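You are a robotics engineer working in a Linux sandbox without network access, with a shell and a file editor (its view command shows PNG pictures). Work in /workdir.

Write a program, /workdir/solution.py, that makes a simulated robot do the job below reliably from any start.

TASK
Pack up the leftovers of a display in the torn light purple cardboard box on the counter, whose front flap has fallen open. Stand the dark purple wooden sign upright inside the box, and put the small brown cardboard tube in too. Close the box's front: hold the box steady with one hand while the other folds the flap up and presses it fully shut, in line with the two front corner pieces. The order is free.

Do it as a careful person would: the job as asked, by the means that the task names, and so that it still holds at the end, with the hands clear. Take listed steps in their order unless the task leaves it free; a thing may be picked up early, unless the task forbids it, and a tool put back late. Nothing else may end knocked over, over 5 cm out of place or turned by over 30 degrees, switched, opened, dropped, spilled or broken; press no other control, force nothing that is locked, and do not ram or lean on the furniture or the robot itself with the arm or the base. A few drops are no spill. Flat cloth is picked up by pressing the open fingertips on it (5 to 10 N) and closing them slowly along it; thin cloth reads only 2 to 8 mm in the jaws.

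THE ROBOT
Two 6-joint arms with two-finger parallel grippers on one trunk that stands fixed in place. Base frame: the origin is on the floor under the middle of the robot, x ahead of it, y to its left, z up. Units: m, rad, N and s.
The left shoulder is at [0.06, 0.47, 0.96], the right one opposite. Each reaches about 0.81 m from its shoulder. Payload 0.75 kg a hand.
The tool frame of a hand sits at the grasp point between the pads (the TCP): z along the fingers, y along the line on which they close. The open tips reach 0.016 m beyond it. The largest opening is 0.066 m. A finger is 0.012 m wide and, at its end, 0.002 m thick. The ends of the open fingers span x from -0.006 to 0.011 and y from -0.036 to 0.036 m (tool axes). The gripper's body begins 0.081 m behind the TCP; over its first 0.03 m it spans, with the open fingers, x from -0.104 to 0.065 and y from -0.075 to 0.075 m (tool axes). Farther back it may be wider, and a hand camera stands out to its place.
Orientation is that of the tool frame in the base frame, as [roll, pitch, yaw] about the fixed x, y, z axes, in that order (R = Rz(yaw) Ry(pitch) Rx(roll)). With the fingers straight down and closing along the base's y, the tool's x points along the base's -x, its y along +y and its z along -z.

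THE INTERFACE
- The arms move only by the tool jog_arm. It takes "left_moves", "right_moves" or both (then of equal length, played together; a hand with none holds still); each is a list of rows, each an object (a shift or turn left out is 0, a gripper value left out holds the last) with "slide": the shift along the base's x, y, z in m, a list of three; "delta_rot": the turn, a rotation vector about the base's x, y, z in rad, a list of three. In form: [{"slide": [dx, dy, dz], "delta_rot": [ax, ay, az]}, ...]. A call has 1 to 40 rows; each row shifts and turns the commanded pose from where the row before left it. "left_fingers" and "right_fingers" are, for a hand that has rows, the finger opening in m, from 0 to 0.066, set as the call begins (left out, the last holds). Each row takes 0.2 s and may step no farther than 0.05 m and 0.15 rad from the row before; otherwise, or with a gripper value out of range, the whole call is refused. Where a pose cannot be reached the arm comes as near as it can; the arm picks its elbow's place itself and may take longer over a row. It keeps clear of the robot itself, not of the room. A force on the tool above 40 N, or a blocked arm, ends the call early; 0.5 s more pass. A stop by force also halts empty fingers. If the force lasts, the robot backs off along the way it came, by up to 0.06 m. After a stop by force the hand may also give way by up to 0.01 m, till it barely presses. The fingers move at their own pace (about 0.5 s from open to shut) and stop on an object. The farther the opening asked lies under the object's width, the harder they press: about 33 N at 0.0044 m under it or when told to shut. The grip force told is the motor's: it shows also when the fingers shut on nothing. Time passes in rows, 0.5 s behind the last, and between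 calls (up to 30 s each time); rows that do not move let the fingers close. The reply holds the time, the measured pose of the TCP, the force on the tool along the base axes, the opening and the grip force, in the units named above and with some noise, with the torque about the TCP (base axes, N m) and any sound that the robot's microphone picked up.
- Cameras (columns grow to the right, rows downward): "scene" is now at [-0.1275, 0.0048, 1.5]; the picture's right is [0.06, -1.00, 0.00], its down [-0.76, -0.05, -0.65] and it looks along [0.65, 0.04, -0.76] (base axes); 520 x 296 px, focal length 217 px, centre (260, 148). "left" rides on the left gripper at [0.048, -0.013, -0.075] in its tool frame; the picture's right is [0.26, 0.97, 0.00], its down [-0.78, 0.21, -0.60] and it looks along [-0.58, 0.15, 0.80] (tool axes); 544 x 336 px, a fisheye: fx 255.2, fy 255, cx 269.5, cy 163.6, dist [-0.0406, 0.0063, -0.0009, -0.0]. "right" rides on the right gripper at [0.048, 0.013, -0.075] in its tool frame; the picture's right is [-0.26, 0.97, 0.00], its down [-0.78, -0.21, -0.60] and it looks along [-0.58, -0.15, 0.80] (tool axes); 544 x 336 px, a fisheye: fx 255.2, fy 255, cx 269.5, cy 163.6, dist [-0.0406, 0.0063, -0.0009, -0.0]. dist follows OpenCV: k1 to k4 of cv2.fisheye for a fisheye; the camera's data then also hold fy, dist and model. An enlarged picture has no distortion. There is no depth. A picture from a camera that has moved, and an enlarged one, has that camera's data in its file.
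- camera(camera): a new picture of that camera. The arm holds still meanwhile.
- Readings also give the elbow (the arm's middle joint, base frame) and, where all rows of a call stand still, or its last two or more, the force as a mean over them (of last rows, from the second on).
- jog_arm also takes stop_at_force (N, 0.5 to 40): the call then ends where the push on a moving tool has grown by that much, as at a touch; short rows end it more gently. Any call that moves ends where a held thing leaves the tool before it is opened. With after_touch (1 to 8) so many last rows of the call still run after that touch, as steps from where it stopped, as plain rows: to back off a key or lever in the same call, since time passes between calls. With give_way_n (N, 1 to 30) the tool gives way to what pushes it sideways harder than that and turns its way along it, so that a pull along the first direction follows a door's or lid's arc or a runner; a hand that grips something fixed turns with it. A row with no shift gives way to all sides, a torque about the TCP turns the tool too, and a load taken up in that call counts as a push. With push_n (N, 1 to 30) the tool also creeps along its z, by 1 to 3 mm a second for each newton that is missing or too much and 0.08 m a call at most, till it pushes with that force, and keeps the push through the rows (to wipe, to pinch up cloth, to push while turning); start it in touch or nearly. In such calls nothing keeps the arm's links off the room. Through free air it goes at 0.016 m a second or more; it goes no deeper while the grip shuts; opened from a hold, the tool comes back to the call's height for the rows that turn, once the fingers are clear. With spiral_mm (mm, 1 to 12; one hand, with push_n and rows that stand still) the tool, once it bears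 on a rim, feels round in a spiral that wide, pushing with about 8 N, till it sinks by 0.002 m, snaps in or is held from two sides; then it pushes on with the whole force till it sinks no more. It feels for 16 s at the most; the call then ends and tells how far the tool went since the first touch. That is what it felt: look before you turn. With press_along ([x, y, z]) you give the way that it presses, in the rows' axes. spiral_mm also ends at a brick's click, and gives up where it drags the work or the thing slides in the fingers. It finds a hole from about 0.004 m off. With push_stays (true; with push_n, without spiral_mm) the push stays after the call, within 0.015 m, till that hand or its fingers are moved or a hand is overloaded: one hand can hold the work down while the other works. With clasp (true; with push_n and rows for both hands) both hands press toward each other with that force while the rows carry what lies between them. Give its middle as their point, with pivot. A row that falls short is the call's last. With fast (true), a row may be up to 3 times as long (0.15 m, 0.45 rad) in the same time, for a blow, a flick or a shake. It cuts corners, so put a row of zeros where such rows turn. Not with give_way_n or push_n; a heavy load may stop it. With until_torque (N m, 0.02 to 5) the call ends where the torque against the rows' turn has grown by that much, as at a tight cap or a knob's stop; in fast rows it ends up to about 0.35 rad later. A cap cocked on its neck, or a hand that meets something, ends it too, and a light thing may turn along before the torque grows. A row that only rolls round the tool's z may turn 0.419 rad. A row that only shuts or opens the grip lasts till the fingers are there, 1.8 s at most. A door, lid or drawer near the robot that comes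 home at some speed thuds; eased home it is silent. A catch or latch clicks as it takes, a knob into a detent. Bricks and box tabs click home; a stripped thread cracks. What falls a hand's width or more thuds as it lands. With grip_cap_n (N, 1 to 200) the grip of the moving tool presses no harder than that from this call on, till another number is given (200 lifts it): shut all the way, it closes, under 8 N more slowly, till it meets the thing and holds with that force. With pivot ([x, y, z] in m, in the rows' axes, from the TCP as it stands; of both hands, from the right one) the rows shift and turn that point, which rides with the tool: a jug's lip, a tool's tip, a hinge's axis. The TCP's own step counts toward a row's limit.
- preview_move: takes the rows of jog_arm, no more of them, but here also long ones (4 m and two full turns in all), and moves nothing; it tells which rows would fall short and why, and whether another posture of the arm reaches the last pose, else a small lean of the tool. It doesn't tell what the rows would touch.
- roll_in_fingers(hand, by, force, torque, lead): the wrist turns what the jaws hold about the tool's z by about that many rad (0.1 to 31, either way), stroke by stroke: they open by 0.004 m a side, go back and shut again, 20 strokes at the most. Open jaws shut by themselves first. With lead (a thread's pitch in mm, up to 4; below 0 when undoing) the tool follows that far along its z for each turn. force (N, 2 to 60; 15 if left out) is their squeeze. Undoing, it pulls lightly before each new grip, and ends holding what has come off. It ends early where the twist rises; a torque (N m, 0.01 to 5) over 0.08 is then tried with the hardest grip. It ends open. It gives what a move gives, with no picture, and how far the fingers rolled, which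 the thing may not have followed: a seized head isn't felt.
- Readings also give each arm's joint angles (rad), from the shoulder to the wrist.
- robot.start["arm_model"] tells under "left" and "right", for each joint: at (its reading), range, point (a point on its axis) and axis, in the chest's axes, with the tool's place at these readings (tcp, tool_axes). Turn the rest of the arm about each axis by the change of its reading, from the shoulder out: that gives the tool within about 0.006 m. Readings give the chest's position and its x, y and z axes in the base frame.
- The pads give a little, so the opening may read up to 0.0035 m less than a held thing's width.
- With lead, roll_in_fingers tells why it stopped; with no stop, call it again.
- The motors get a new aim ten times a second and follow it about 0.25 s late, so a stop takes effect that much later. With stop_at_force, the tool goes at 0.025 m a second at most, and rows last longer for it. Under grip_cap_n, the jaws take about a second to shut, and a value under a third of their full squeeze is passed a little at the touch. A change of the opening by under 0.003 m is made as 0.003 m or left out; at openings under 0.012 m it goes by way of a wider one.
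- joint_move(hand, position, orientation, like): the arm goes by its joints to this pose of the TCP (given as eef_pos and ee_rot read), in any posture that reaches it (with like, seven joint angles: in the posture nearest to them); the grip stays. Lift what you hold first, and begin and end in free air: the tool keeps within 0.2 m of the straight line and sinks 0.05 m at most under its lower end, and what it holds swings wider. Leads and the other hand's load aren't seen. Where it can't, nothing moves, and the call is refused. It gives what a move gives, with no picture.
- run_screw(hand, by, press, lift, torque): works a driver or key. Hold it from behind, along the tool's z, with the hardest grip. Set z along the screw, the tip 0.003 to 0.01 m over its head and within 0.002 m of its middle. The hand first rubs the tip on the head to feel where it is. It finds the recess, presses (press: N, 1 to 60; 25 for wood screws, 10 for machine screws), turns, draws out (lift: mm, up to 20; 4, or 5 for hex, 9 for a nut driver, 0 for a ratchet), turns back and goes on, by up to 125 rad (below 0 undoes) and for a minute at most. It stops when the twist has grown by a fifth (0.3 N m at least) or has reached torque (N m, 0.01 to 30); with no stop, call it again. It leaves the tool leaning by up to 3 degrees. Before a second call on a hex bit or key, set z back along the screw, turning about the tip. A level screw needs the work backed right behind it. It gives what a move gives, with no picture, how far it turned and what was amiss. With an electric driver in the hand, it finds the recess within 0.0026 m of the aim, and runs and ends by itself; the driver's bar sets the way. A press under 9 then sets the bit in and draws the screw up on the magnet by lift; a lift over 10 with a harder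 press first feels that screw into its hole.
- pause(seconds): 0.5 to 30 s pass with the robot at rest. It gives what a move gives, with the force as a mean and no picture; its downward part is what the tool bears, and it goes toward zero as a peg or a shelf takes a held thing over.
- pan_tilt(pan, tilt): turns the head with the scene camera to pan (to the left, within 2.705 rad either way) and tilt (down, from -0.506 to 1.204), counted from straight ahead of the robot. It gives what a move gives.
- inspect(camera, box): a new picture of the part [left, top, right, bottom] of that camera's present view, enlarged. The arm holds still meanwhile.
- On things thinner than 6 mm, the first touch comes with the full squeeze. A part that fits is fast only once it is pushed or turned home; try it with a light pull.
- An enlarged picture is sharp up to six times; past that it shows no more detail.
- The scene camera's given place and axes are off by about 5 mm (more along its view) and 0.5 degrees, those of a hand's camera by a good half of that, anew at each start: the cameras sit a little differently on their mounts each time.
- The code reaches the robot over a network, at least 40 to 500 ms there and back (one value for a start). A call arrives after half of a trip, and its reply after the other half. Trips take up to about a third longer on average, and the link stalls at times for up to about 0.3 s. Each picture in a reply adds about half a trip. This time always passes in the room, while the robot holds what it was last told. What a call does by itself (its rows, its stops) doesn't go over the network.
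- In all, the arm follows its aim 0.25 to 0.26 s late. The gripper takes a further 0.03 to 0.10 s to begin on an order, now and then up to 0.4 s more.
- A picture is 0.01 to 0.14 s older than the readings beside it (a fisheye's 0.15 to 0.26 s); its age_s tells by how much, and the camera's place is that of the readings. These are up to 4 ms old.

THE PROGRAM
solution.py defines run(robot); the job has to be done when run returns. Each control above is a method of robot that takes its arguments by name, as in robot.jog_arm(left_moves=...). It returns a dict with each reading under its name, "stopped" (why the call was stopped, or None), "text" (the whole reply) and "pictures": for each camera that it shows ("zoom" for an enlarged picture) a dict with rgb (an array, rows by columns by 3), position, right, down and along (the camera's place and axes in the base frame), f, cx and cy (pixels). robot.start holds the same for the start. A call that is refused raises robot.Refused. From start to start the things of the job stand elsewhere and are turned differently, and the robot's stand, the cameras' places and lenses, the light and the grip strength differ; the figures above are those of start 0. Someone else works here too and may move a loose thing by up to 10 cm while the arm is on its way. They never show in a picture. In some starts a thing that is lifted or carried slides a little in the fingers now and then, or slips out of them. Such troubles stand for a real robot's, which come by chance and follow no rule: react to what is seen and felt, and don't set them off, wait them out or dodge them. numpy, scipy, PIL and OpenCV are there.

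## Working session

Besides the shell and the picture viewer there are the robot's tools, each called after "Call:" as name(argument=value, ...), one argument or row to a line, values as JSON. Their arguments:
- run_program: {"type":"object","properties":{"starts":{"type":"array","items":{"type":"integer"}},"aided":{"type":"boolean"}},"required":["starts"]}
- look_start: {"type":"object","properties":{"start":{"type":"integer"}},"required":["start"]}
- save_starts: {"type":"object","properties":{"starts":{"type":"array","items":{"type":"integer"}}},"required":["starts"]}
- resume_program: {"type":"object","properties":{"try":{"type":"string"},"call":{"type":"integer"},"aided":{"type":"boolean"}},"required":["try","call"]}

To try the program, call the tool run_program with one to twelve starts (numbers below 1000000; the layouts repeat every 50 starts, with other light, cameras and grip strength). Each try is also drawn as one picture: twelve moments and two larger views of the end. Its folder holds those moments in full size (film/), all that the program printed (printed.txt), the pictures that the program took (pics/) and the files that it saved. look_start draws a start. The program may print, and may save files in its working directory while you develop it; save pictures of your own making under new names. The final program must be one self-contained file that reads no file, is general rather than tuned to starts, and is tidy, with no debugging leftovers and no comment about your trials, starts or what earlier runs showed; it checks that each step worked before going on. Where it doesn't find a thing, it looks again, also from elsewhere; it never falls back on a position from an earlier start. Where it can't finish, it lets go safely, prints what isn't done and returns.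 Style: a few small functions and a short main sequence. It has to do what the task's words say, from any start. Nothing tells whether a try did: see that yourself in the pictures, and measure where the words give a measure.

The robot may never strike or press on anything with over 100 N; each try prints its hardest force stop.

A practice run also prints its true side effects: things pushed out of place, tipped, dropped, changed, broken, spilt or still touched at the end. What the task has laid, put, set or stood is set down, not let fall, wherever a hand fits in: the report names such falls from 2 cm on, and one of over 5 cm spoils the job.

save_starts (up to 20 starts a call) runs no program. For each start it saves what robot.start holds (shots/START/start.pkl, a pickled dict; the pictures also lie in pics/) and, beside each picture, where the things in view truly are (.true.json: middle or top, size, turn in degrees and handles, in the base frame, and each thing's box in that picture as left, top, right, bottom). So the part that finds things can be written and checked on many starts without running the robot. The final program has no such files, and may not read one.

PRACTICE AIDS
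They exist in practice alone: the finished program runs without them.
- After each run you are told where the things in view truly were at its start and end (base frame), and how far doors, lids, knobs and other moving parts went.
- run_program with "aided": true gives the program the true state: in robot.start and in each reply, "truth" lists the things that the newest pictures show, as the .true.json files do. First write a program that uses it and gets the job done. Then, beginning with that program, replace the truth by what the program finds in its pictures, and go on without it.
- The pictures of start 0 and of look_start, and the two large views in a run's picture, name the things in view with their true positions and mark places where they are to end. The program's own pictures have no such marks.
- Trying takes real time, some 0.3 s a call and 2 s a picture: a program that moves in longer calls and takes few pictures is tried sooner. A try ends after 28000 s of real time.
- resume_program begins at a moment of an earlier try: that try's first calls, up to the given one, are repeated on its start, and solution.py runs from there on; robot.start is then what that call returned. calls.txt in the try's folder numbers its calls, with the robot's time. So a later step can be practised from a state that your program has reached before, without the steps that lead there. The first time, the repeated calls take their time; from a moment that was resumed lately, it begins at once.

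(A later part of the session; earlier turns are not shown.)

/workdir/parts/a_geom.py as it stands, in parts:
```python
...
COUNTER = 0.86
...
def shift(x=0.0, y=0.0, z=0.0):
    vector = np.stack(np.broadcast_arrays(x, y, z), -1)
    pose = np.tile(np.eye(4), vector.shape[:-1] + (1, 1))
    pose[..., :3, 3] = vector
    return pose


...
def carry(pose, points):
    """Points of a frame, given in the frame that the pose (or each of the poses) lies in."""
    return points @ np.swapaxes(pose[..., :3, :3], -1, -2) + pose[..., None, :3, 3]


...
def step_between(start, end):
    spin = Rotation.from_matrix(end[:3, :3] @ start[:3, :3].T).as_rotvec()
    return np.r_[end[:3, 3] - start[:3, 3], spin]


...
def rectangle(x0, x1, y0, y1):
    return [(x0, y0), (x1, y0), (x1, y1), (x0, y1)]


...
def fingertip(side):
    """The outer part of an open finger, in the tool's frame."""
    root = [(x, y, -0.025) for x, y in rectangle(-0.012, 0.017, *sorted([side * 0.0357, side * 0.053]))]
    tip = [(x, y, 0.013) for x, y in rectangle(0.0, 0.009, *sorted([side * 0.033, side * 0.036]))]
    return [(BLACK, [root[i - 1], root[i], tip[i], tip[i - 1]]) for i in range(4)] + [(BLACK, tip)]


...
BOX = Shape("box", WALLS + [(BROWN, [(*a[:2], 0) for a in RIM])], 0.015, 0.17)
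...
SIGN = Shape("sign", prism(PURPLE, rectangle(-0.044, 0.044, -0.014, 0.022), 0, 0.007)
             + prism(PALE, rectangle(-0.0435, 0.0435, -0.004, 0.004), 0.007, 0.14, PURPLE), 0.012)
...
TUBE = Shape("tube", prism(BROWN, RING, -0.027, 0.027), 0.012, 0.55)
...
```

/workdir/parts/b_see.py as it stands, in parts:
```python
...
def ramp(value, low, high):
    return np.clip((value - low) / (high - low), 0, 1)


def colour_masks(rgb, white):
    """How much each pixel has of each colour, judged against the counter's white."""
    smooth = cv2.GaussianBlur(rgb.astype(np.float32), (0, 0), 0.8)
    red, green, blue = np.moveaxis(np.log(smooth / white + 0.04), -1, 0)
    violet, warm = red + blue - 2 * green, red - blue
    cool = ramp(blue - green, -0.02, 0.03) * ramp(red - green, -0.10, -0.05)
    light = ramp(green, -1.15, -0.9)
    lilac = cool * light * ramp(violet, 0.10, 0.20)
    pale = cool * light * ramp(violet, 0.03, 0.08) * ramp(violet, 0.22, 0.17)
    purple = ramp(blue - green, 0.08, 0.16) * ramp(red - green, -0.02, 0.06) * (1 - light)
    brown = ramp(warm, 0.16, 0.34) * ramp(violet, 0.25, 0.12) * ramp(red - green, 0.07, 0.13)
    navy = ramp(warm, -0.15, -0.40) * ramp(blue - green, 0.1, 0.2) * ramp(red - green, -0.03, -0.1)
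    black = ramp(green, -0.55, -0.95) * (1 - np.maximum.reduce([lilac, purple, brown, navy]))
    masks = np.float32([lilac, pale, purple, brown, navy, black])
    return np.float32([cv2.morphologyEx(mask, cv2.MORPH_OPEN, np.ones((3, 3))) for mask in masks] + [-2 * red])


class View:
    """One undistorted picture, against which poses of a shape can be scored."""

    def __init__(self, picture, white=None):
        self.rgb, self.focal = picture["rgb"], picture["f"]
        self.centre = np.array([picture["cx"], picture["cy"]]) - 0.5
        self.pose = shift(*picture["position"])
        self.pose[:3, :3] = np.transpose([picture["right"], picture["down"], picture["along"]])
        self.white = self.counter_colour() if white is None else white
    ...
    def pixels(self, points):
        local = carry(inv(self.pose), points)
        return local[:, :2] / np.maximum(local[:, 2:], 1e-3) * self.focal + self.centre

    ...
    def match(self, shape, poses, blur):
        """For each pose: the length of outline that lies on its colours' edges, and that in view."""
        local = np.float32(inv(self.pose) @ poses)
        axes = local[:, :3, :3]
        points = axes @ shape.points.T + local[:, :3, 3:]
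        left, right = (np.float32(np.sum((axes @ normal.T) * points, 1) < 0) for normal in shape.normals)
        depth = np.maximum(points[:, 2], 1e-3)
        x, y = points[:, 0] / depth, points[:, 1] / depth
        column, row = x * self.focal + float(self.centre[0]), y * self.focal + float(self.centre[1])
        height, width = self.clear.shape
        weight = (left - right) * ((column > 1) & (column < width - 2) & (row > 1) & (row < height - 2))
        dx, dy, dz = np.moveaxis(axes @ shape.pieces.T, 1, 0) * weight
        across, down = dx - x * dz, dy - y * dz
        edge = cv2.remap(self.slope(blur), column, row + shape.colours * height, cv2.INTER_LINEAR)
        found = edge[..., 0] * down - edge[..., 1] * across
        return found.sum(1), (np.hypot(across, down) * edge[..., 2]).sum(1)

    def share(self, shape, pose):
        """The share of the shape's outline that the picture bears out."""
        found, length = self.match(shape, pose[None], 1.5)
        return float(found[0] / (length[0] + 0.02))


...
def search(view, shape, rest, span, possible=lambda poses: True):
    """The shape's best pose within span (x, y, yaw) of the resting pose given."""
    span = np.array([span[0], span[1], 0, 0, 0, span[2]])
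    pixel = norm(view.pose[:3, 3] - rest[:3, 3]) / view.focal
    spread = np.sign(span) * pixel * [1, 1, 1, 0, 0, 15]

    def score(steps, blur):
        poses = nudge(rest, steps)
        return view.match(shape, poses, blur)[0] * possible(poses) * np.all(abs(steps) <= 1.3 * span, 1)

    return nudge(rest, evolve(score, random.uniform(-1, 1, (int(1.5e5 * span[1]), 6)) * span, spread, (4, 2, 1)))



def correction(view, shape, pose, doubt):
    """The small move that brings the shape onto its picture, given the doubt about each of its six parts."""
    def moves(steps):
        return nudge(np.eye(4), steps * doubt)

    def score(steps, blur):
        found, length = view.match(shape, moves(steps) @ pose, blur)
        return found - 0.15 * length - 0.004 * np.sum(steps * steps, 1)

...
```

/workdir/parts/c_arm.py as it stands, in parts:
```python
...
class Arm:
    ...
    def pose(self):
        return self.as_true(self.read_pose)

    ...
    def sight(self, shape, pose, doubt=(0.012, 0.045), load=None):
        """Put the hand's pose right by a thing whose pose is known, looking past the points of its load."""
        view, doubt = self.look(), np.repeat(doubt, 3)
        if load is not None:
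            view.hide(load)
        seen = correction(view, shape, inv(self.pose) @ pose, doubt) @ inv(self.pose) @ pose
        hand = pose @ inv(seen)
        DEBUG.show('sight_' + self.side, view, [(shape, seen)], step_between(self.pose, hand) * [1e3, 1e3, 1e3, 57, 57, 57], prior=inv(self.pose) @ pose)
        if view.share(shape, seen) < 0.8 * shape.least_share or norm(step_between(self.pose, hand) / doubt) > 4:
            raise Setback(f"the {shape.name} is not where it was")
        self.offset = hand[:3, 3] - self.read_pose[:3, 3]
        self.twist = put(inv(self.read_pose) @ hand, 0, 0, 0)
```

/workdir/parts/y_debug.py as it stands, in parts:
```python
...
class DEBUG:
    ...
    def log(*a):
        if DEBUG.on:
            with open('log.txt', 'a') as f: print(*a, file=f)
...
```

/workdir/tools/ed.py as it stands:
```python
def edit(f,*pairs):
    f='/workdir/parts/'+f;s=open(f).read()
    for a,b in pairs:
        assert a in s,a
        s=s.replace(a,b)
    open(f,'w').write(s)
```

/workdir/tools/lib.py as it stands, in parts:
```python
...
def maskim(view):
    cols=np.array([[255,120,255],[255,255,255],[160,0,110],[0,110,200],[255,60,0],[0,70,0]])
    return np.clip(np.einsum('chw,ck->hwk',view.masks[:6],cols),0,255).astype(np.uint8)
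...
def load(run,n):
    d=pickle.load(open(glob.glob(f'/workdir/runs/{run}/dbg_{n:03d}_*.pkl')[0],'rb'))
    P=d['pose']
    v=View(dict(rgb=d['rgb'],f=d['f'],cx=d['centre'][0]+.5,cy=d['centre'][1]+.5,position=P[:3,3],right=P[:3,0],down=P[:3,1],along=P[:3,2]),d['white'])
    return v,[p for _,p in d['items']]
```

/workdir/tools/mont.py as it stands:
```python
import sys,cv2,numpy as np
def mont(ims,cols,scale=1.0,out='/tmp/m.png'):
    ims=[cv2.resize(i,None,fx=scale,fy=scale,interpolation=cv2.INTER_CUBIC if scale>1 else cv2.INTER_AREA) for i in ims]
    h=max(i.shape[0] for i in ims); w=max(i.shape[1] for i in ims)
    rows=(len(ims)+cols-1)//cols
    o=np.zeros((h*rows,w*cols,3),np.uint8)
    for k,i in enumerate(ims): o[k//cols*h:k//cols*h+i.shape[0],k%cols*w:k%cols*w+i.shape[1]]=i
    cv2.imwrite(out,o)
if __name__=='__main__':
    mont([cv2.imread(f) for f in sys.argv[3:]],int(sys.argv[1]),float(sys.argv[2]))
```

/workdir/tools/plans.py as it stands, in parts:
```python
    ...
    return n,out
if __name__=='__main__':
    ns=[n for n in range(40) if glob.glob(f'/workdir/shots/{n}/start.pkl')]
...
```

Call:
run_program(
  starts=[16,14,28,29,31,32,33,34],
)

```text
start 16: the program ran to its end; ended at 313 s after 177 calls; force stops 0; side effects: none; picture: runs/022_start16/film.png
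truly, at the start (base frame, m): desk sign middle [0.358, 0.249, 0.93], turned -132.0 degrees; torn display box top [0.481, -0.05, 0.864], turned -90.0 degrees; spent label core middle [0.421, -0.373, 0.887], turned 6.0 degrees; torn display box middle [0.479, -0.05, 0.945], turned -90.0 degrees; torn box flap middle [0.375, -0.058, 0.869], turned to 0.3 degrees (shut 88.0, open 0.0); cash box key middle [0.572, -0.38, 0.946], turned to 0.0 degrees (shut 0.0, open 90.0); price checker switch middle [0.556, 0.438, 0.899], turned to 12.0 degrees (shut -12.0, open 12.0); void key middle [0.556, 0.36, 0.898], slid to -0.0 (shut 0.0, open 0.003); clear key middle [0.556, 0.3, 0.898], slid to -0.0 (shut 0.0, open 0.003); cash box lid middle [0.637, -0.38, 0.95], turned to -0.0 degrees (shut 0.0, open 105.0); mint swirl lid middle [0.6, 0.565, 0.883], turned -90.0 degrees; mint lip balm tester middle [0.6, 0.565, 0.866], turned -90.0 degrees; lemon swirl lid middle [0.6, 0.64, 0.883], turned -90.0 degrees; cash box middle [0.64, -0.38, 0.897], turned -90.0 degrees; lemon lip balm tester middle [0.6, 0.64, 0.866], turned -90.0 degrees
truly, at the end (base frame, m): desk sign middle [0.502, -0.015, 0.934], turned -81.0 degrees; torn display box top [0.485, -0.045, 0.864], turned -90.0 degrees; spent label core middle [0.516, -0.083, 0.892], turned 30.0 degrees; torn display box middle [0.483, -0.045, 0.945], turned -90.0 degrees; torn box flap middle [0.414, -0.052, 0.893], turned to 88.0 degrees (shut 88.0, open 0.0); void key middle [0.556, 0.36, 0.898], slid to -0.0 (shut 0.0, open 0.003); clear key middle [0.556, 0.3, 0.898], slid to -0.0 (shut 0.0, open 0.003); price checker switch middle [0.556, 0.438, 0.899], turned to 12.0 degrees (shut -12.0, open 12.0); cash box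 lid middle [0.637, -0.38, 0.95], turned to -0.0 degrees (shut 0.0, open 105.0); cash box middle [0.64, -0.38, 0.897], turned -90.0 degrees
truly, parts that move: torn box flap turns from 88 (shut) to 0 (open) degrees: 0.3 at the start, 0.3 to 88 on the way, 88 at the end; cash box key turns from 0 (shut) to 90 (open) degrees: 0 at the start, 0 to 0 on the way, 0 at the end; price checker switch turns from -12 (shut) to 12 (open) degrees: 12 at the start, 12 to 12 on the way, 12 at the end; void key slides from 0 (shut) to 3 (open) mm: -0 at the start, -0 to -0 on the way, -0 at the end; clear key slides from 0 (shut) to 3 (open) mm: -0 at the start, -0 to -0 on the way, -0 at the end; cash box lid turns from 0 (shut) to 105 (open) degrees: -0 at the start, -0 to -0 on the way, -0 at the end; top supply chest drawer slides from 0 (shut) to 615 (open) mm: 0 at the start, 0 to 0 on the way, 0 at the end; second supply chest drawer slides from 0 (shut) to 615 (open) mm: 0 at the start, 0 to 0 on the way, 0 at the end

start 14: the program ran to its end; ended at 240 s after 169 calls; force stops 0; side effects: none; picture: runs/022_start14/film.png
truly, at the start (base frame, m): desk sign middle [0.31, 0.252, 0.93], turned 109.0 degrees; torn display box top [0.481, -0.05, 0.864], turned -90.0 degrees; spent label core middle [0.374, -0.211, 0.887], turned -43.0 degrees; torn display box middle [0.479, -0.05, 0.945], turned -90.0 degrees; torn box flap middle [0.375, -0.058, 0.869], turned to 0.3 degrees (shut 88.0, open 0.0); cash box key middle [0.572, -0.38, 0.946], turned to 0.0 degrees (shut 0.0, open 90.0); price checker switch middle [0.556, 0.438, 0.899], turned to 12.0 degrees (shut -12.0, open 12.0); void key middle [0.556, 0.36, 0.898], slid to -0.0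 (shut 0.0, open 0.003); cash box lid middle [0.637, -0.38, 0.95], turned to -0.0 degrees (shut 0.0, open 105.0); mint swirl lid middle [0.6, 0.565, 0.883], turned -90.0 degrees; lemon swirl lid middle [0.6, 0.64, 0.883], turned -90.0 degrees; cash box middle [0.64, -0.38, 0.897], turned -90.0 degrees
truly, at the end (base frame, m): desk sign middle [0.482, -0.012, 0.934], turned 112.0 degrees; torn display box top [0.487, -0.049, 0.864], turned -90.0 degrees; spent label core middle [0.524, -0.097, 0.892], turned -56.0 degrees; torn display box middle [0.485, -0.049, 0.945], turned -90.0 degrees; torn box flap middle [0.416, -0.055, 0.893], turned to 88.0 degrees (shut 88.0, open 0.0); void key middle [0.556, 0.36, 0.898], slid to -0.0 (shut 0.0, open 0.003); clear key middle [0.556, 0.3, 0.898], slid to -0.0 (shut 0.0, open 0.003); price checker switch middle [0.556, 0.438, 0.899], turned to 12.0 degrees (shut -12.0, open 12.0); cash box lid middle [0.637, -0.38, 0.95], turned to -0.0 degrees (shut 0.0, open 105.0); cash box middle [0.64, -0.38, 0.897], turned -90.0 degrees
truly, parts that move: torn box flap turns from 88 (shut) to 0 (open) degrees: 0.3 at the start, 0.1 to 88 on the way, 88 at the end; cash box key turns from 0 (shut) to 90 (open) degrees: 0 at the start, 0 to 0 on the way, 0 at the end; price checker switch turns from -12 (shut) to 12 (open) degrees: 12 at the start, 12 to 12 on the way, 12 at the end; void key slides from 0 (shut) to 3 (open) mm: -0 at the start, -0 to -0 on the way, -0 at the end; cash box lid turns from 0 (shut) to 105 (open) degrees: -0 at the start, -0 to -0 on the way, -0 at the end; clear key slides from 0 (shut) to 3 (open) mm: -0 at the start, -0 to -0 on the way, -0 at the end; top supply chest drawer slides from 0 (shut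) to 615 (open) mm: 0 at the start, 0 to 0 on the way, 0 at the end; print key slides from 0 (shut) to 3 (open) mm: -0 at the start, -0 to -0 on the way, -0 at the end

start 28: the program ran to its end; ended at 267 s after 163 calls; force stops 0; side effects: none; picture: runs/022_start28/film.png
truly, at the start (base frame, m): desk sign middle [0.379, 0.072, 0.93], turned -33.0 degrees; torn display box top [0.439, -0.152, 0.864], turned -93.0 degrees; spent label core middle [0.281, -0.396, 0.887], turned 130.0 degrees; torn display box middle [0.437, -0.152, 0.945], turned -93.0 degrees; torn box flap middle [0.332, -0.154, 0.869], turned to 0.5 degrees (shut 88.0, open 0.0); price checker switch middle [0.506, 0.388, 0.899], turned to 12.0 degrees (shut -12.0, open 12.0); void key middle [0.506, 0.31, 0.898], slid to -0.0 (shut 0.0, open 0.003); mint swirl lid middle [0.55, 0.515, 0.883], turned -90.0 degrees; mint lip balm tester middle [0.55, 0.515, 0.866], turned -90.0 degrees; cash box key middle [0.522, -0.43, 0.946], turned to 0.0 degrees (shut 0.0, open 90.0); lemon swirl lid middle [0.55, 0.59, 0.883], turned -90.0 degrees; clear key middle [0.506, 0.25, 0.898], slid to -0.0 (shut 0.0, open 0.003); cash box lid middle [0.587, -0.43, 0.95], turned to -0.0 degrees (shut 0.0, open 105.0); mint lip balm middle [0.55, 0.705, 0.877], turned -85.0 degrees
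truly, at the end (base frame, m): desk sign middle [0.445, -0.11, 0.934], turned -50.0 degrees; torn display box top [0.44, -0.141, 0.864], turned -100.0 degrees; spent label core middle [0.467, -0.204, 0.892], turned 166.0 degrees; torn display box middle [0.438, -0.141, 0.945], turned -100.0 degrees; torn box flap middle [0.37, -0.135, 0.893], turned to 88.0 degrees (shut 88.0, open 0.0); cash box key middle [0.522, -0.43, 0.946], turned to 0.0 degrees (shut 0.0, open 90.0); price checker switch middle [0.506, 0.388, 0.899], turned to 12.0 degrees (shut -12.0, open 12.0); void key middle [0.506, 0.31, 0.898], slid to -0.0 (shut 0.0, open 0.003); clear key middle [0.506, 0.25, 0.898], slid to -0.0 (shut 0.0, open 0.003); cash box lid middle [0.587, -0.43, 0.95], turned to -0.0 degrees (shut 0.0, open 105.0); mint swirl lid middle [0.55, 0.515, 0.883], turned -90.0 degrees; cash box middle [0.59, -0.43, 0.897], turned -90.0 degrees; mint lip balm tester middle [0.55, 0.515, 0.866], turned -90.0 degrees; lemon swirl lid middle [0.55, 0.59, 0.883], turned -90.0 degrees
truly, parts that move: torn box flap turns from 88 (shut) to 0 (open) degrees: 0.5 at the start, 0.2 to 88 on the way, 88 at the end; price checker switch turns from -12 (shut) to 12 (open) degrees: 12 at the start, 12 to 12 on the way, 12 at the end; void key slides from 0 (shut) to 3 (open) mm: -0 at the start, -0 to -0 on the way, -0 at the end; cash box key turns from 0 (shut) to 90 (open) degrees: 0 at the start, 0 to 0 on the way, 0 at the end; clear key slides from 0 (shut) to 3 (open) mm: -0 at the start, -0 to -0 on the way, -0 at the end; cash box lid turns from 0 (shut) to 105 (open) degrees: -0 at the start, -0 to -0 on the way, -0 at the end; top supply chest drawer slides from 0 (shut) to 615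 (open) mm: 0 at the start, 0 to 0 on the way, 0 at the end; second supply chest drawer slides from 0 (shut) to 615 (open) mm: 0 at the start, 0 to 0 on the way, 0 at the end

start 29: the program ran to its end; ended at 256 s after 170 calls; force stops 0; side effects: none; picture: runs/022_start29/film.png
truly, at the start (base frame, m): desk sign middle [0.466, 0.107, 0.93], turned 131.0 degrees; torn display box top [0.431, -0.1, 0.864], turned -90.0 degrees; spent label core middle [0.348, -0.391, 0.887], turned 140.0 degrees; torn display box middle [0.429, -0.1, 0.945], turned -90.0 degrees; torn box flap middle [0.325, -0.108, 0.869], turned to 0.3 degrees (shut 88.0, open 0.0); price checker switch middle [0.506, 0.387, 0.899], turned to 12.0 degrees (shut -12.0, open 12.0); void key middle [0.506, 0.31, 0.898], slid to -0.0 (shut 0.0, open 0.003); mint swirl lid middle [0.55, 0.515, 0.883], turned -90.0 degrees; mint lip balm tester middle [0.55, 0.515, 0.866], turned -90.0 degrees; lemon swirl lid middle [0.55, 0.59, 0.883], turned -90.0 degrees; clear key middle [0.506, 0.25, 0.898], slid to -0.0 (shut 0.0, open 0.003); lemon lip balm tester middle [0.55, 0.59, 0.866], turned -90.0 degrees; mint lip balm middle [0.55, 0.705, 0.877], turned -85.0 degrees
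truly, at the end (base frame, m): desk sign middle [0.452, -0.069, 0.934], turned 107.0 degrees; torn display box top [0.445, -0.102, 0.864], turned -93.0 degrees; spent label core middle [0.477, -0.156, 0.892], turned 170.0 degrees; torn display box middle [0.443, -0.101, 0.945], turned -93.0 degrees; torn box flap middle [0.374, -0.104, 0.894], turned to 88.0 degrees (shut 88.0, open 0.0); cash box key middle [0.522, -0.43, 0.946], turned to 0.0 degrees (shut 0.0, open 90.0); price checker switch middle [0.506, 0.387, 0.899], turned to 12.0 degrees (shut -12.0, open 12.0); void key middle [0.506, 0.31, 0.898], slid to -0.0 (shut 0.0, open 0.003); clear key middle [0.506, 0.25, 0.898], slid to -0.0 (shut 0.0, open 0.003); cash box lid middle [0.587, -0.43, 0.95], turned to -0.0 degrees (shut 0.0, open 105.0); mint swirl lid middle [0.55, 0.515, 0.883], turned -90.0 degrees; cash box middle [0.59, -0.43, 0.897], turned -90.0 degrees; mint lip balm tester middle [0.55, 0.515, 0.866], turned -90.0 degrees; lemon swirl lid middle [0.55, 0.59, 0.883], turned -90.0 degrees
truly, parts that move: torn box flap turns from 88 (shut) to 0 (open) degrees: 0.3 at the start, 0.2 to 88 on the way, 88 at the end; price checker switch turns from -12 (shut) to 12 (open) degrees: 12 at the start, 12 to 12 on the way, 12 at the end; void key slides from 0 (shut) to 3 (open) mm: -0 at the start, -0 to -0 on the way, -0 at the end; clear key slides from 0 (shut) to 3 (open) mm: -0 at the start, -0 to -0 on the way, -0 at the end; cash box lid turns from 0 (shut) to 105 (open) degrees: -0 at the start, -0 to -0 on the way, -0 at the end; cash box key turns from 0 (shut) to 90 (open) degrees: 0 at the start, 0 to 0 on the way, 0 at the end; top supply chest drawer slides from 0 (shut) to 615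 (open) mm: 0 at the start, 0 to 0 on the way, 0 at the end; second supply chest drawer slides from 0 (shut) to 615 (open) mm: 0 at the start, 0 to 0 on the way, 0 at the end

start 31: the program ran to its end; ended at 251 s after 165 calls; force stops 0; side effects: none; picture: runs/022_start31/film.png
truly, at the start (base frame, m): desk sign middle [0.415, 0.306, 0.93], turned 166.0 degrees; torn display box top [0.481, 0.0, 0.864], turned -90.0 degrees; spent label core middle [0.329, -0.318, 0.887], turned -93.0 degrees; torn display box middle [0.479, 0.0, 0.945], turned -90.0 degrees; torn box flap middle [0.375, -0.008, 0.869], turned to 0.3 degrees (shut 88.0, open 0.0); price checker switch middle [0.556, 0.488, 0.899], turned to 12.0 degrees (shut -12.0, open 12.0); void key middle [0.556, 0.41, 0.898], slid to -0.0 (shut 0.0, open 0.003); clear key middle [0.556, 0.35, 0.898], slid to -0.0 (shut 0.0, open 0.003); cash box lid middle [0.637, -0.33, 0.95], turned to -0.0 degrees (shut 0.0, open 105.0); mint swirl lid middle [0.6, 0.615, 0.883], turned -90.0 degrees; mint lip balm tester middle [0.6, 0.615, 0.866], turned -90.0 degrees
truly, at the end (base frame, m): desk sign middle [0.495, 0.036, 0.934], turned 94.0 degrees; torn display box top [0.492, 0.002, 0.864], turned -92.0 degrees; spent label core middle [0.526, -0.038, 0.892], turned -50.0 degrees; torn display box middle [0.49, 0.002, 0.945], turned -92.0 degrees; torn box flap middle [0.421, -0.002, 0.893], turned to 88.0 degrees (shut 88.0, open 0.0); clear key middle [0.556, 0.35, 0.898], slid to -0.0 (shut 0.0, open 0.003); void key middle [0.556, 0.41, 0.898], slid to -0.0 (shut 0.0, open 0.003); price checker switch middle [0.556, 0.488, 0.899], turned to 12.0 degrees (shut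 -12.0, open 12.0); cash box lid middle [0.637, -0.33, 0.95], turned to -0.0 degrees (shut 0.0, open 105.0); cash box middle [0.64, -0.33, 0.897], turned -90.0 degrees
truly, parts that move: torn box flap turns from 88 (shut) to 0 (open) degrees: 0.3 at the start, 0.1 to 88 on the way, 88 at the end; price checker switch turns from -12 (shut) to 12 (open) degrees: 12 at the start, 12 to 12 on the way, 12 at the end; void key slides from 0 (shut) to 3 (open) mm: -0 at the start, -0 to -0 on the way, -0 at the end; clear key slides from 0 (shut) to 3 (open) mm: -0 at the start, -0 to -0 on the way, -0 at the end; cash box lid turns from 0 (shut) to 105 (open) degrees: -0 at the start, -0 to -0 on the way, -0 at the end; cash box key turns from 0 (shut) to 90 (open) degrees: 0 at the start, 0 to 0 on the way, 0 at the end; top supply chest drawer slides from 0 (shut) to 615 (open) mm: 0 at the start, 0 to 0 on the way, 0 at the end; second supply chest drawer slides from 0 (shut) to 615 (open) mm: 0 at the start, 0 to 0 on the way, 0 at the end

start 32: the program ran to its end; ended at 250 s after 168 calls; force stops 0; side effects: none; picture: runs/022_start32/film.png
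truly, at the start (base frame, m): desk sign middle [0.389, 0.238, 0.93], turned 158.0 degrees; torn display box top [0.431, 0.0, 0.864], turned -90.0 degrees; spent label core middle [0.356, -0.185, 0.887], turned 171.0 degrees; torn display box middle [0.429, 0.0, 0.945], turned -90.0 degrees; torn box flap middle [0.325, -0.008, 0.869], turned to 0.3 degrees (shut 88.0, open 0.0); price checker switch middle [0.506, 0.488, 0.899], turned to 12.0 degrees (shut -12.0, open 12.0); void key middle [0.506, 0.41, 0.898], slid to -0.0 (shut 0.0, open 0.003); clear key middle [0.506, 0.35, 0.898], slid to -0.0 (shut 0.0, open 0.003); cash box lid middle [0.587, -0.33, 0.95], turned to -0.0 degrees (shut 0.0, open 105.0); mint swirl lid middle [0.55, 0.615, 0.883], turned -90.0 degrees; cash box middle [0.59, -0.33, 0.897], turned -90.0 degrees; lemon swirl lid middle [0.55, 0.69, 0.883], turned -90.0 degrees
truly, at the end (base frame, m): desk sign middle [0.452, 0.052, 0.934], turned 109.0 degrees; torn display box top [0.443, 0.006, 0.864], turned -92.0 degrees; spent label core middle [0.474, -0.023, 0.892], turned 50.0 degrees; torn display box middle [0.441, 0.005, 0.945], turned -92.0 degrees; torn box flap middle [0.373, 0.002, 0.893], turned to 88.0 degrees (shut 88.0, open 0.0); clear key middle [0.506, 0.35, 0.898], slid to -0.0 (shut 0.0, open 0.003); void key middle [0.506, 0.41, 0.898], slid to -0.0 (shut 0.0, open 0.003); price checker switch middle [0.506, 0.488, 0.899], turned to 12.0 degrees (shut -12.0, open 12.0); cash box lid middle [0.587, -0.33, 0.95], turned to -0.0 degrees (shut 0.0, open 105.0); cash box middle [0.59, -0.33, 0.897], turned -90.0 degrees
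truly, parts that move: torn box flap turns from 88 (shut) to 0 (open) degrees: 0.3 at the start, 0.2 to 88 on the way, 88 at the end; price checker switch turns from -12 (shut) to 12 (open) degrees: 12 at the start, 12 to 12 on the way, 12 at the end; void key slides from 0 (shut) to 3 (open) mm: -0 at the start, -0 to -0 on the way, -0 at the end; clear key slides from 0 (shut) to 3 (open) mm: -0 at the start, -0 to -0 on the way, -0 at the end; cash box lid turns from 0 (shut) to 105 (open) degrees: -0 at the start, -0 to -0 on the way, -0 at the end; cash box key turns from 0 (shut) to 90 (open) degrees: 0 at the start, 0 to 0 on the way, 0 at the end; top supply chest drawer slides from 0 (shut) to 615 (open) mm: 0 at the start, 0 to 0 on the way, 0 at the end; second supply chest drawer slides from 0 (shut) to 615 (open) mm: 0 at the start, 0 to 0 on the way, 0 at the end

start 33: the program ran to its end; ended at 378 s after 263 calls; force stops 3, the hardest at 40 N; side effects: none; picture: runs/022_start33/film.png
truly, at the start (base frame, m): desk sign middle [0.269, 0.12, 0.93], turned 20.0 degrees; torn display box top [0.431, -0.05, 0.864], turned -90.0 degrees; spent label core middle [0.396, -0.377, 0.887], turned 143.0 degrees; torn display box middle [0.429, -0.05, 0.945], turned -90.0 degrees; torn box flap middle [0.325, -0.058, 0.869], turned to 0.3 degrees (shut 88.0, open 0.0); cash box key middle [0.522, -0.38, 0.946], turned to 0.0 degrees (shut 0.0, open 90.0); price checker switch middle [0.506, 0.438, 0.899], turned to 12.0 degrees (shut -12.0, open 12.0); void key middle [0.506, 0.36, 0.898], slid to -0.0 (shut 0.0, open 0.003); cash box lid middle [0.587, -0.38, 0.95], turned to -0.0 degrees (shut 0.0, open 105.0); clear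 key middle [0.506, 0.3, 0.898], slid to -0.0 (shut 0.0, open 0.003); mint swirl lid middle [0.55, 0.565, 0.883], turned -90.0 degrees; mint lip balm tester middle [0.55, 0.565, 0.866], turned -90.0 degrees; cash box middle [0.59, -0.38, 0.897], turned -90.0 degrees; lemon swirl lid middle [0.55, 0.64, 0.883], turned -90.0 degrees; lemon lip balm tester middle [0.55, 0.64, 0.866], turned -90.0 degrees
truly, at the end (base frame, m): desk sign middle [0.461, -0.067, 0.934], turned -68.0 degrees; torn display box top [0.445, -0.035, 0.864], turned -91.0 degrees; spent label core middle [0.263, -0.121, 0.872], turned 20.0 degrees; torn display box middle [0.443, -0.036, 0.945], turned -91.0 degrees; torn box flap middle [0.374, -0.041, 0.893], turned to 88.0 degrees (shut 88.0, open 0.0); void key middle [0.506, 0.36, 0.898], slid to -0.0 (shut 0.0, open 0.003); clear key middle [0.506, 0.3, 0.898], slid to -0.0 (shut 0.0, open 0.003); price checker switch middle [0.506, 0.438, 0.899], turned to 12.0 degrees (shut -12.0, open 12.0); cash box lid middle [0.587, -0.38, 0.95], turned to -0.0 degrees (shut 0.0, open 105.0); cash box middle [0.59, -0.38, 0.897], turned -90.0 degrees; mint swirl lid middle [0.55, 0.565, 0.883], turned -90.0 degrees; mint lip balm tester middle [0.55, 0.565, 0.866], turned -90.0 degrees
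truly, parts that move: torn box flap turns from 88 (shut) to 0 (open) degrees: 0.3 at the start, 0.3 to 88 on the way, 88 at the end; cash box key turns from 0 (shut) to 90 (open) degrees: 0 at the start, 0 to 0 on the way, 0 at the end; price checker switch turns from -12 (shut) to 12 (open) degrees: 12 at the start, 12 to 12 on the way, 12 at the end; void key slides from 0 (shut) to 3 (open) mm: -0 at the start, -0 to -0 on the way, -0 at the end; cash box lid turns from 0 (shut) to 105 (open) degrees: -0 at the start, -0 to -0 on the way, -0 at the end; clear key slides from 0 (shut) to 3 (open) mm: -0 at the start, -0 to -0 on the way, -0 at the end; top supply chest drawer slides from 0 (shut) to 615 (open) mm: 0 at the start, 0 to 0 on the way, 0 at the end; second supply chest drawer slides from 0 (shut) to 615 (open) mm: 0 at the start, 0 to 0 on the way, 0 at the end
Setback: the right arm was stopped: stopped in row 15 (right hand): the held thing left the tool; the commanded pose is now the measured one
Setback: the right arm was stopped: stopped in row 2 (right hand): the force on the tool passed its limit at 40 N (the readings are from after the stop); the commanded pose is now the measured one
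Setback: the right arm was stopped: stopped in row 2 (right hand): the force on the tool passed its limit at 40 N (the readings are from after the stop); the commanded pose is now the measured one
Setback: the right arm was stopped: stopped in row 2 (right hand): the force on the tool passed its limit at 40 N (the readings are from after the stop); the commanded pose is now the measured one
Setback: the sign has been moved
Setback: the sign has been moved
Setback: the sign has been moved
Not done: the tube is not seen in the box

start 34: the program ran to its end; ended at 196 s after 121 calls; force stops 0; side effects: none; picture: runs/022_start34/film.png
truly, at the start (base frame, m): desk sign middle [0.312, 0.254, 0.93], turned 33.0 degrees; torn display box top [0.431, -0.05, 0.864], turned -90.0 degrees; spent label core middle [0.384, -0.274, 0.887], turned -16.0 degrees; torn display box middle [0.429, -0.05, 0.945], turned -90.0 degrees; torn box flap middle [0.325, -0.058, 0.869], turned to 0.3 degrees (shut 88.0, open 0.0); cash box key middle [0.522, -0.38, 0.946], turned to 0.0 degrees (shut 0.0, open 90.0); price checker switch middle [0.506, 0.438, 0.899], turned to 12.0 degrees (shut -12.0, open 12.0); void key middle [0.506, 0.36, 0.898], slid to -0.0 (shut 0.0, open 0.003); cash box lid middle [0.587, -0.38, 0.95], turned to -0.0 degrees (shut 0.0, open 105.0); clear key middle [0.506, 0.3, 0.898], slid to -0.0 (shut 0.0, open 0.003); mint swirl lid middle [0.55, 0.565, 0.883], turned -90.0 degrees; mint lip balm tester middle [0.55, 0.565, 0.866], turned -90.0 degrees; cash box middle [0.59, -0.38, 0.897], turned -90.0 degrees; lemon swirl lid middle [0.55, 0.64, 0.883], turned -90.0 degrees; lemon lip balm tester middle [0.55, 0.64, 0.866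], turned -90.0 degrees
truly, at the end (base frame, m): desk sign middle [0.312, 0.254, 0.93], turned 33.0 degrees; torn display box top [0.432, -0.049, 0.864], turned -90.0 degrees; spent label core middle [0.469, -0.096, 0.892], turned -32.0 degrees; torn display box middle [0.429, -0.05, 0.945], turned -90.0 degrees; torn box flap middle [0.325, -0.058, 0.869], turned to 0.3 degrees (shut 88.0, open 0.0); void key middle [0.506, 0.36, 0.898], slid to -0.0 (shut 0.0, open 0.003); clear key middle [0.506, 0.3, 0.898], slid to -0.0 (shut 0.0, open 0.003); price checker switch middle [0.506, 0.438, 0.899], turned to 12.0 degrees (shut -12.0, open 12.0); cash box lid middle [0.587, -0.38, 0.95], turned to -0.0 degrees (shut 0.0, open 105.0); cash box middle [0.59, -0.38, 0.897], turned -90.0 degrees; mint swirl lid middle [0.55, 0.565, 0.883], turned -90.0 degrees; mint lip balm tester middle [0.55, 0.565, 0.866], turned -90.0 degrees
truly, parts that move: torn box flap turns from 88 (shut) to 0 (open) degrees: 0.3 at the start, 0.3 to 0.3 on the way, 0.3 at the end; cash box key turns from 0 (shut) to 90 (open) degrees: 0 at the start, 0 to 0 on the way, 0 at the end; price checker switch turns from -12 (shut) to 12 (open) degrees: 12 at the start, 12 to 12 on the way, 12 at the end; void key slides from 0 (shut) to 3 (open) mm: -0 at the start, -0 to -0 on the way, -0 at the end; cash box lid turns from 0 (shut) to 105 (open) degrees: -0 at the start, -0 to -0 on the way, -0 at the end; clear key slides from 0 (shut) to 3 (open) mm: -0 at the start, -0 to -0 on the way, -0 at the end; top supply chest drawer slides from 0 (shut) to 615 (open) mm: 0 at the start, 0 to 0 on the way, 0 at the end; second supply chest drawer slides from 0 (shut) to 615 (open) mm: 0 at the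 start, 0 to 0 on the way, 0 at the end
Setback: the sign is not where it was
Setback: the sign is not where it was
Setback: the sign is not where it was
Setback: the sign is not where it was
Not done: the sign is not seen standing in the box
Not done: the flap is not seen shut
```

```bash
cd /workdir && echo 34; grep -A12 "STEP sign" runs/022_start34/log.txt | grep "sight_\|PLAN sign left" | head -4 | tr -s ' ' | cut -c1-100; grep -m2 "sight_" runs/022_start34/log.txt | tr -s ' '; echo 33; grep -B2 "SETBACK the sign" runs/022_start33/log.txt | head -2 | tr -s ' ' | cut -c1-100; a=$(grep -n "passed its limit" runs/022_start33/log.txt | head -1 | cut -d: -f1); sed -n "$((a-22)),$((a))p" runs/022_start33/log.txt | tr -s ' ' | cut -c1-84
```

```text
34
PLAN sign left 1.03 [98 10 21 10] [54 18 15] [66 30] 28
PIC 22 sight_left [('sign', 0.2, 0.7)] [-5.6 -3.4 -1.8 1.9 -1.2 2. ]
PLAN sign left 0.89 [99 10 22 11] [45 25 22] [66 28] 33
PIC 27 sight_left [('sign', 0.2, 0.66)] [-2.3 -1.3 0. 1.6 -0.6 1.7]
PIC 3 sight_left [('box', 0.66, 1.37)] [ 3.4 6.6 -2.5 -1.2 -2. -1.6]
PIC 4 sight_right [('box', 0.62, 1.41)] [6.7 7.3 4.1 0.2 1.4 1.9]
33
PIC 44 confirm [('sign', 0.63, 0.04)] [316.4 126. 860. ] 23
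strayed sign 42
 57.9 r 2 at [ 270. -361.2 273.3] F [7.1, 3.7, 6.3] w 0.0657 0.1
 miss [ 0. 1.2 -3.3 -5.5 0.5 -4.4]
guess box [363.5 -54.4 860. ] 0.61
PIC 15 confirm [('box', 0.58, 1.46)] [363.4 -54.6 860. ] 2
PIC 16 flap [('flap', 0.86, 0.42)] 3
guess cash box [ 603.2 -379.7 860. ] 0.91
PIC 17 confirm [('cash box', 0.86, 0.85)] [ 602.1 -379.2 860. ] 0
guess sign [275. 115.3 860. ] 0.55
PIC 18 confirm [('sign', 0.57, 0.54)] [277.9 116.6 860. ] 21
PIC 19 confirm [('tube', 0.12, 0.06)] [464.6 -16. 891. ] 2
guess tube [ 268. -103.4 887. ] 0.28
PIC 20 confirm [('tube', 0.13, 0.12)] [ 268.9 -101.2 887. ] -166
guess tube [ 270.3 -118. 872.7] 0.88
PIC 21 confirm [('tube', 0.86, 0.12)] [ 269.5 -117.4 872.7] -67
STEP tube
PLAN tube left 970330414.27 [ 6 -151 -134 15] [-29 -28 12] [111 -22] 46
PLAN tube right 7.3 [-7 -2 8 16] [65 40 32] [110 -50] 54
 69.9 r 22 at [ 287.4 -167. 195. ] F [1.7, -0.7, 6.3] w 0.0657 0.1
 71.9 r 7 at [ 289.8 -163.5 80.3] F [1.7, -2.2, 15.1] w 0.0657 0.1
 miss [ -0.6 0.3 -13.1 9.4 25.8 -19.2]
 72.8 r 2 at [ 291.2 -160. 79.4] F [-4.9, -6.9, 28.1] w 0.0657 0.1
 miss [ -2. -3.2 -12.2 -29.9 36.4 -19.3]
 74.0 r 2 at [ 292. -159.1 78.7] F [-4.5, -3.5, 1.4] w 0.0657 0.1 stops so far: 1, t
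```

```bash
cd /workdir && cat > /tmp/v.py <<'E'
exec(open('/workdir/tools/lib.py').read())
v,p=load('022_start34',22); cv2.imwrite('/tmp/a.png',maskim(v))
E
python3 /tmp/v.py; rm -f cwd.txt; ls runs/022_start33/pics | sed -n 20,50p | grep png | tr '\n' ' ' | cut -c1-100; python3 tools/mont.py 4 0.62 runs/022_start34/dbg_022_*.png /tmp/a.png runs/022_start33/dbg_021_*.png runs/022_start33/dbg_044_*.png
```

```text
011_zoom.png 013_zoom.png 016_zoom.png 017_zoom.png 018_zoom.png 019_zoom.png 020_zoom.png 021_zoom.
```

View /tmp/m.png

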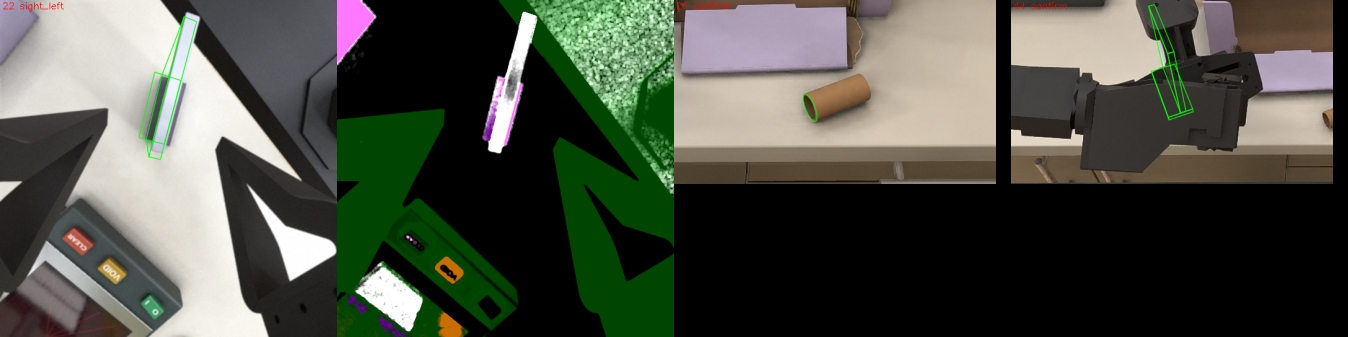

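```bash
cd /workdir && cat > tools/cols.py <<'E'
exec(open('/workdir/tools/lib.py').read())
import re
np.set_printoptions(precision=2)
rows=[]
for f in sorted(glob.glob('/workdir/runs/019*/log.txt')+glob.glob('/workdir/runs/02[12]*/log.txt')):
    ns=[int(m[1]) for m in re.finditer(r"PIC (\d+) sight_\w+ \[\('sign'",open(f).read())]
    run=f.split('/')[3]; v,(p,)=load(run,ns[0])
    sm=cv2.GaussianBlur(v.rgb.astype(np.float32),(0,0),.8); L=np.log(sm/v.white+.04)
    def region(pts,pose):
        m=np.zeros(L.shape[:2],np.uint8); cv2.fillConvexPoly(m,cv2.convexHull(np.int32(v.pixels(carry(pose,np.array(pts))))),1); return cv2.erode(m,np.ones((5,5)))>0
    foot=region([(x,y,.007) for x,y in rectangle(-.044,.044,-.014,.022)],p)&(L[...,1]<-.7)
    fing=(region(sum([c for _,c in fingertip(1)],[]),np.eye(4))|region(sum([c for _,c in fingertip(-1)],[]),np.eye(4)))&(L[...,1]<-.7)
    top=region([(x,y,.14) for x,y in rectangle(-.04,.04,-.004,.004)],p)
    d=lambda m:[np.median(L[m][:,1]),np.median(L[m][:,2]-L[m][:,1]),np.median(L[m][:,0]-L[m][:,1])]
    rows.append((v.share(SIGN,p),run[4:],np.array(d(foot)+d(top)+d(fing)+[np.percentile(L[fing][:,2]-L[fing][:,1],97)]),v.white.round()))
rows.sort(key=lambda r:r[0])
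for r in rows[:6]+rows[-2:]: print('%.2f'%r[0],*r[1:])
A=np.array([r[2] for r in rows]); print(np.nanmin(A,0)); print(np.nanmax(A,0))
E
python3 tools/cols.py 2>/dev/null; rm -f cwd.txt
```

```text
0.20 start34 [-0.98  0.16  0.04  0.07  0.11 -0.02 -1.35 -0.    0.02  0.03] [225. 222. 215.]
0.30 start16 [-0.97  0.18  0.03 -0.02  0.13 -0.03 -1.47  0.01  0.01  0.04] [227. 227. 223.]
0.46 start20 [-1.08  0.16  0.11  0.05  0.13 -0.02 -1.45 -0.03  0.05  0.01] [204. 191. 174.]
0.46 start5 [-1.17  0.19  0.12  0.06  0.14 -0.02 -1.45 -0.05  0.05  0.01] [219. 196. 165.]
0.47 start23 [-1.09  0.15  0.05  0.04  0.14 -0.03 -1.37 -0.01  0.02  0.04] [220. 211. 182.]
0.47 start9 [-1.36  0.23  0.13 -0.14  0.14 -0.02 -1.7  -0.03  0.04  0.02] [205. 186. 164.]
0.74 start29 [-1.04  0.25  0.14  0.07  0.13 -0.01 -1.34 -0.03  0.04  0.03] [203. 195. 181.]
0.89 start21 [  nan   nan   nan -0.02  0.13 -0.01 -1.63 -0.04  0.05 -0.01] [175. 168. 160.]
[-1.37  0.15  0.03 -0.25  0.1  -0.03 -1.76 -0.05  0.01 -0.01]
[-0.83  0.28  0.16  0.14  0.15 -0.   -1.33  0.01  0.06  0.06]
```

```bash
cd /workdir && cat > tools/ramps.py <<'E'
exec(open('/workdir/tools/lib.py').read())
import re
src=open('/workdir/parts/b_see.py').read(); src=src[src.index('def colour_masks'):src.index('class View')]
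items=[]
for f in sorted(glob.glob('/workdir/runs/019*/log.txt')+glob.glob('/workdir/runs/02[12]*/log.txt')):
    for m in re.finditer(r"PIC (\d+) (\w+?)(_\w+)? \[\('sign', ([\d.]+), ([\d.]+)",open(f).read()):
        if float(m[5])>.3 and (float(m[4])>.35 or m[2]=='sight'): items.append((f.split('/')[3],int(m[1]),m[2]))
for dark,pale in [('(1 - light)','light'),('ramp(green,-0.7,-0.95)','light'),('ramp(green,-0.55,-0.8)','light'),('ramp(green,-0.7,-0.95)','ramp(green,-0.95,-0.7)'),('ramp(green,-0.6,-0.85)','ramp(green,-1.0,-0.8)')]:
    exec(src.replace('* (1 - light)','* '+dark).replace('pale = cool * light','pale = cool * '+pale))
    o={}
    for run,n,k in items:
        v,(p,)=load(run,n); o.setdefault(k,[]).append(v.share(SIGN,p))
    print(dark,pale,{k:np.percentile(x,[0,5,50]).round(2).tolist() for k,x in o.items()})
E
python3 tools/ramps.py; rm -f cwd.txt
```

```text
(1 - light) light {'confirm': [0.43, 0.48, 0.62], 'sight': [0.2, 0.25, 0.54], 'held': [0.39, 0.47, 0.69]}
ramp(green,-0.7,-0.95) light {'confirm': [0.44, 0.48, 0.66], 'sight': [0.28, 0.31, 0.58], 'held': [0.38, 0.47, 0.71]}
ramp(green,-0.55,-0.8) light {'confirm': [0.44, 0.48, 0.67], 'sight': [0.28, 0.32, 0.6], 'held': [0.38, 0.47, 0.71]}
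ramp(green,-0.7,-0.95) ramp(green,-0.95,-0.7) {'confirm': [0.42, 0.47, 0.64], 'sight': [0.28, 0.32, 0.59], 'held': [0.38, 0.47, 0.67]}
ramp(green,-0.6,-0.85) ramp(green,-1.0,-0.8) {'confirm': [0.44, 0.48, 0.66], 'sight': [0.29, 0.32, 0.59], 'held': [0.38, 0.47, 0.7]}
```

```bash
cd /workdir && python3 - <<'E'
import sys; sys.path.insert(0,'/workdir/tools')
from ed import edit
edit('b_see.py',
('''    light = ramp(green, -1.15, -0.9)
    lilac = cool * light * ramp''','''    lilac = cool * ramp(green, -1.15, -0.9) * ramp'''),
('pale = cool * light','pale = cool * ramp(green, -1.0, -0.8)'),
('* (1 - light)','* ramp(green, -0.6, -0.85)'),
('''the length of outline that lies on its colours' edges, and that in view."""''','''the length of outline that lies on its colours' edges, that in clear view, and all of it."""'''),
('''        return found.sum(1), (np.hypot(across, down) * edge[..., 2]).sum(1)
''','''        return found.sum(1), (length * edge[..., 2]).sum(1), length.sum(1)
'''),
('''        found = edge[..., 0] * down - edge[..., 1] * across
''','''        found, length = edge[..., 0] * down - edge[..., 1] * across, np.hypot(across, down)
'''),
('''        found, length = self.match(shape, pose[None], 1.5)
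        return float(found[0] / (length[0] + 0.02))''','''        found, in_view, whole = np.ravel(self.match(shape, pose[None], 1.5))
        return float(found / (max(in_view, whole / 2) + 0.02))'''),
('''        found, length = view.match(shape, moves(steps) @ pose, blur)
        return found - 0.15 * length''','''        found, in_view, _ = view.match(shape, moves(steps) @ pose, blur)
        return found - 0.15 * in_view'''),
('(4, 2, 1)))\n\n\n\n','(4, 2, 1)))\n\n\n'))
edit('c_arm.py',('< 0.8 * shape.least_share','< 0.7 * shape.least_share'))
E
cat > tools/refit.py <<'E'
exec(open('/workdir/tools/lib.py').read())
import re
from multiprocessing import Pool
np.set_printoptions(precision=2)
def one(f):
    run=f.split('/')[3]; T=open(f).read()
    n=int(re.search(r"PIC (\d+) sight_\w+ \[\('sign'",T)[1])
    v,(p,)=load(run,n); pr=pickle.load(open(glob.glob(f'/workdir/runs/{run}/dbg_{n:03d}_*.pkl')[0],'rb'))['prior']
    d=np.repeat([.012,.045],3)
    q=correction(v,SIGN,pr,d)@pr
    far=[]
    for s in (shift(.08,.05),shift(0,-.08)):
        w=correction(v,SIGN,pr@s,d)@pr@s
        far.append(v.share(SIGN,w) if norm(step_between(inv(w),inv(pr@s))/d)<4 else 0)
    pics=sorted(glob.glob(f'/workdir/runs/{run}/pics/*.json'))
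    def V(j,white=None):
        c=json.load(open(j)); c['rgb']=cv2.imread(j[:-5]+'.png')[...,::-1]; return View(c,white)
    wide=V([j for j in pics if 'scene.json' in j][-1]); ov=V([j for j in pics if 'zoom.json' in j][0],wide.white)
    g=search(ov,SIGN,shift(.38,.1,COUNTER),(.2,.35,np.pi))
    old=np.array(re.search(r'guess sign \[(.*?)\]',T)[1].split(),float)
    return v.share(SIGN,q),max(far),ov.share(SIGN,g),norm(g[:3,3]*1000-old)
if __name__=='__main__':
    A=np.array(Pool(2).map(one,sorted(glob.glob('/workdir/runs/019*/log.txt')+glob.glob('/workdir/runs/02[12]*/log.txt'))))
    print(np.sort(A,0)[[0,1,2,len(A)//2,-3,-2,-1]].T)
E
python3 tools/refit.py; rm -f cwd.txt
```

```text
[[0.29 0.43 0.51 0.62 0.78 0.8  0.89]
 [0.   0.   0.   0.   0.43 0.49 0.59]
 [0.47 0.47 0.47 0.72 0.79 0.79 0.8 ]
 [0.36 0.66 0.83 2.01 4.07 4.59 4.63]]
```

```bash
cd /workdir && cat > tools/stray.py <<'E'
exec(open('/workdir/tools/lib.py').read())
import re
S={'box':BOX,'sign':SIGN,'tube':TUBE}; o={k:[] for k in S}
for f in sorted(glob.glob('/workdir/runs/02[12]*/log.txt')):
    run=f.split('/')[3]; L=open(f).read().split('\n'); last={}
    for i,l in enumerate(L):
        m=re.match(r"PIC (\d+) confirm \[\('(\w+)', ([\d.]+), ([\d.]+)",l)
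        if not m: continue
        sh=S[m[2]]
        if L[i+1].startswith('strayed'):
            v,_=load(run,int(m[1])); pose=load(run,last[m[2]])[1][0]
            _,a,b=np.ravel(v.match(sh,pose[None],1.5))
            if sh is BOX: o[m[2]].append((round(a/b,2),float(m[3]))); continue
            seen=search(v,sh,pose,(.035,.035,.3))
            o[m[2]].append((round(a/b,2),round(v.share(sh,seen),2),round(1000*norm(carry(seen-pose,sh.points),axis=1).mean())))
        elif float(m[3])>sh.least_share: last[m[2]]=int(m[1])
for k,v in o.items(): print(k,*['/'.join('%g'%x for x in r) for r in sorted(v)[:(5 if k=='box' else 40)]])
E
python3 tools/stray.py | sed 's/0\././g'; rm -f cwd.txt
```

```text
box .54/.76 .63/.62 .67/.63 .67/.65 .67/.66
sign .06/.14/47 .07/.14/43 .07/.19/42 .42/.63/0 .71/.63/0 .75/.63/1 .81/.68/2 .85/.64/0 .85/.65/1 .89/.67/1 .91/.67/2 .92/.68/0 .93/.53/1 .95/.71/0 .97/.67/1 .98/.62/1 .99/.72/0 1/.71/0 1/.72/0 1/.75/0 1/.75/0 1/.76/0 1/.76/0
tube 0/.13/20 .01/.11/56 .15/.18/1 .17/.29/1 .25/.45/2 .25/.49/2 .33/.56/2 .39/.66/0 .43/.49/1 .43/.77/1 .44/.76/1 .45/.86/3 .47/.81/0 .53/.85/0 .59/.09/38 .64/.89/1 .72/.02/17 1/.01/46 1/.89/0 1/.91/0
```

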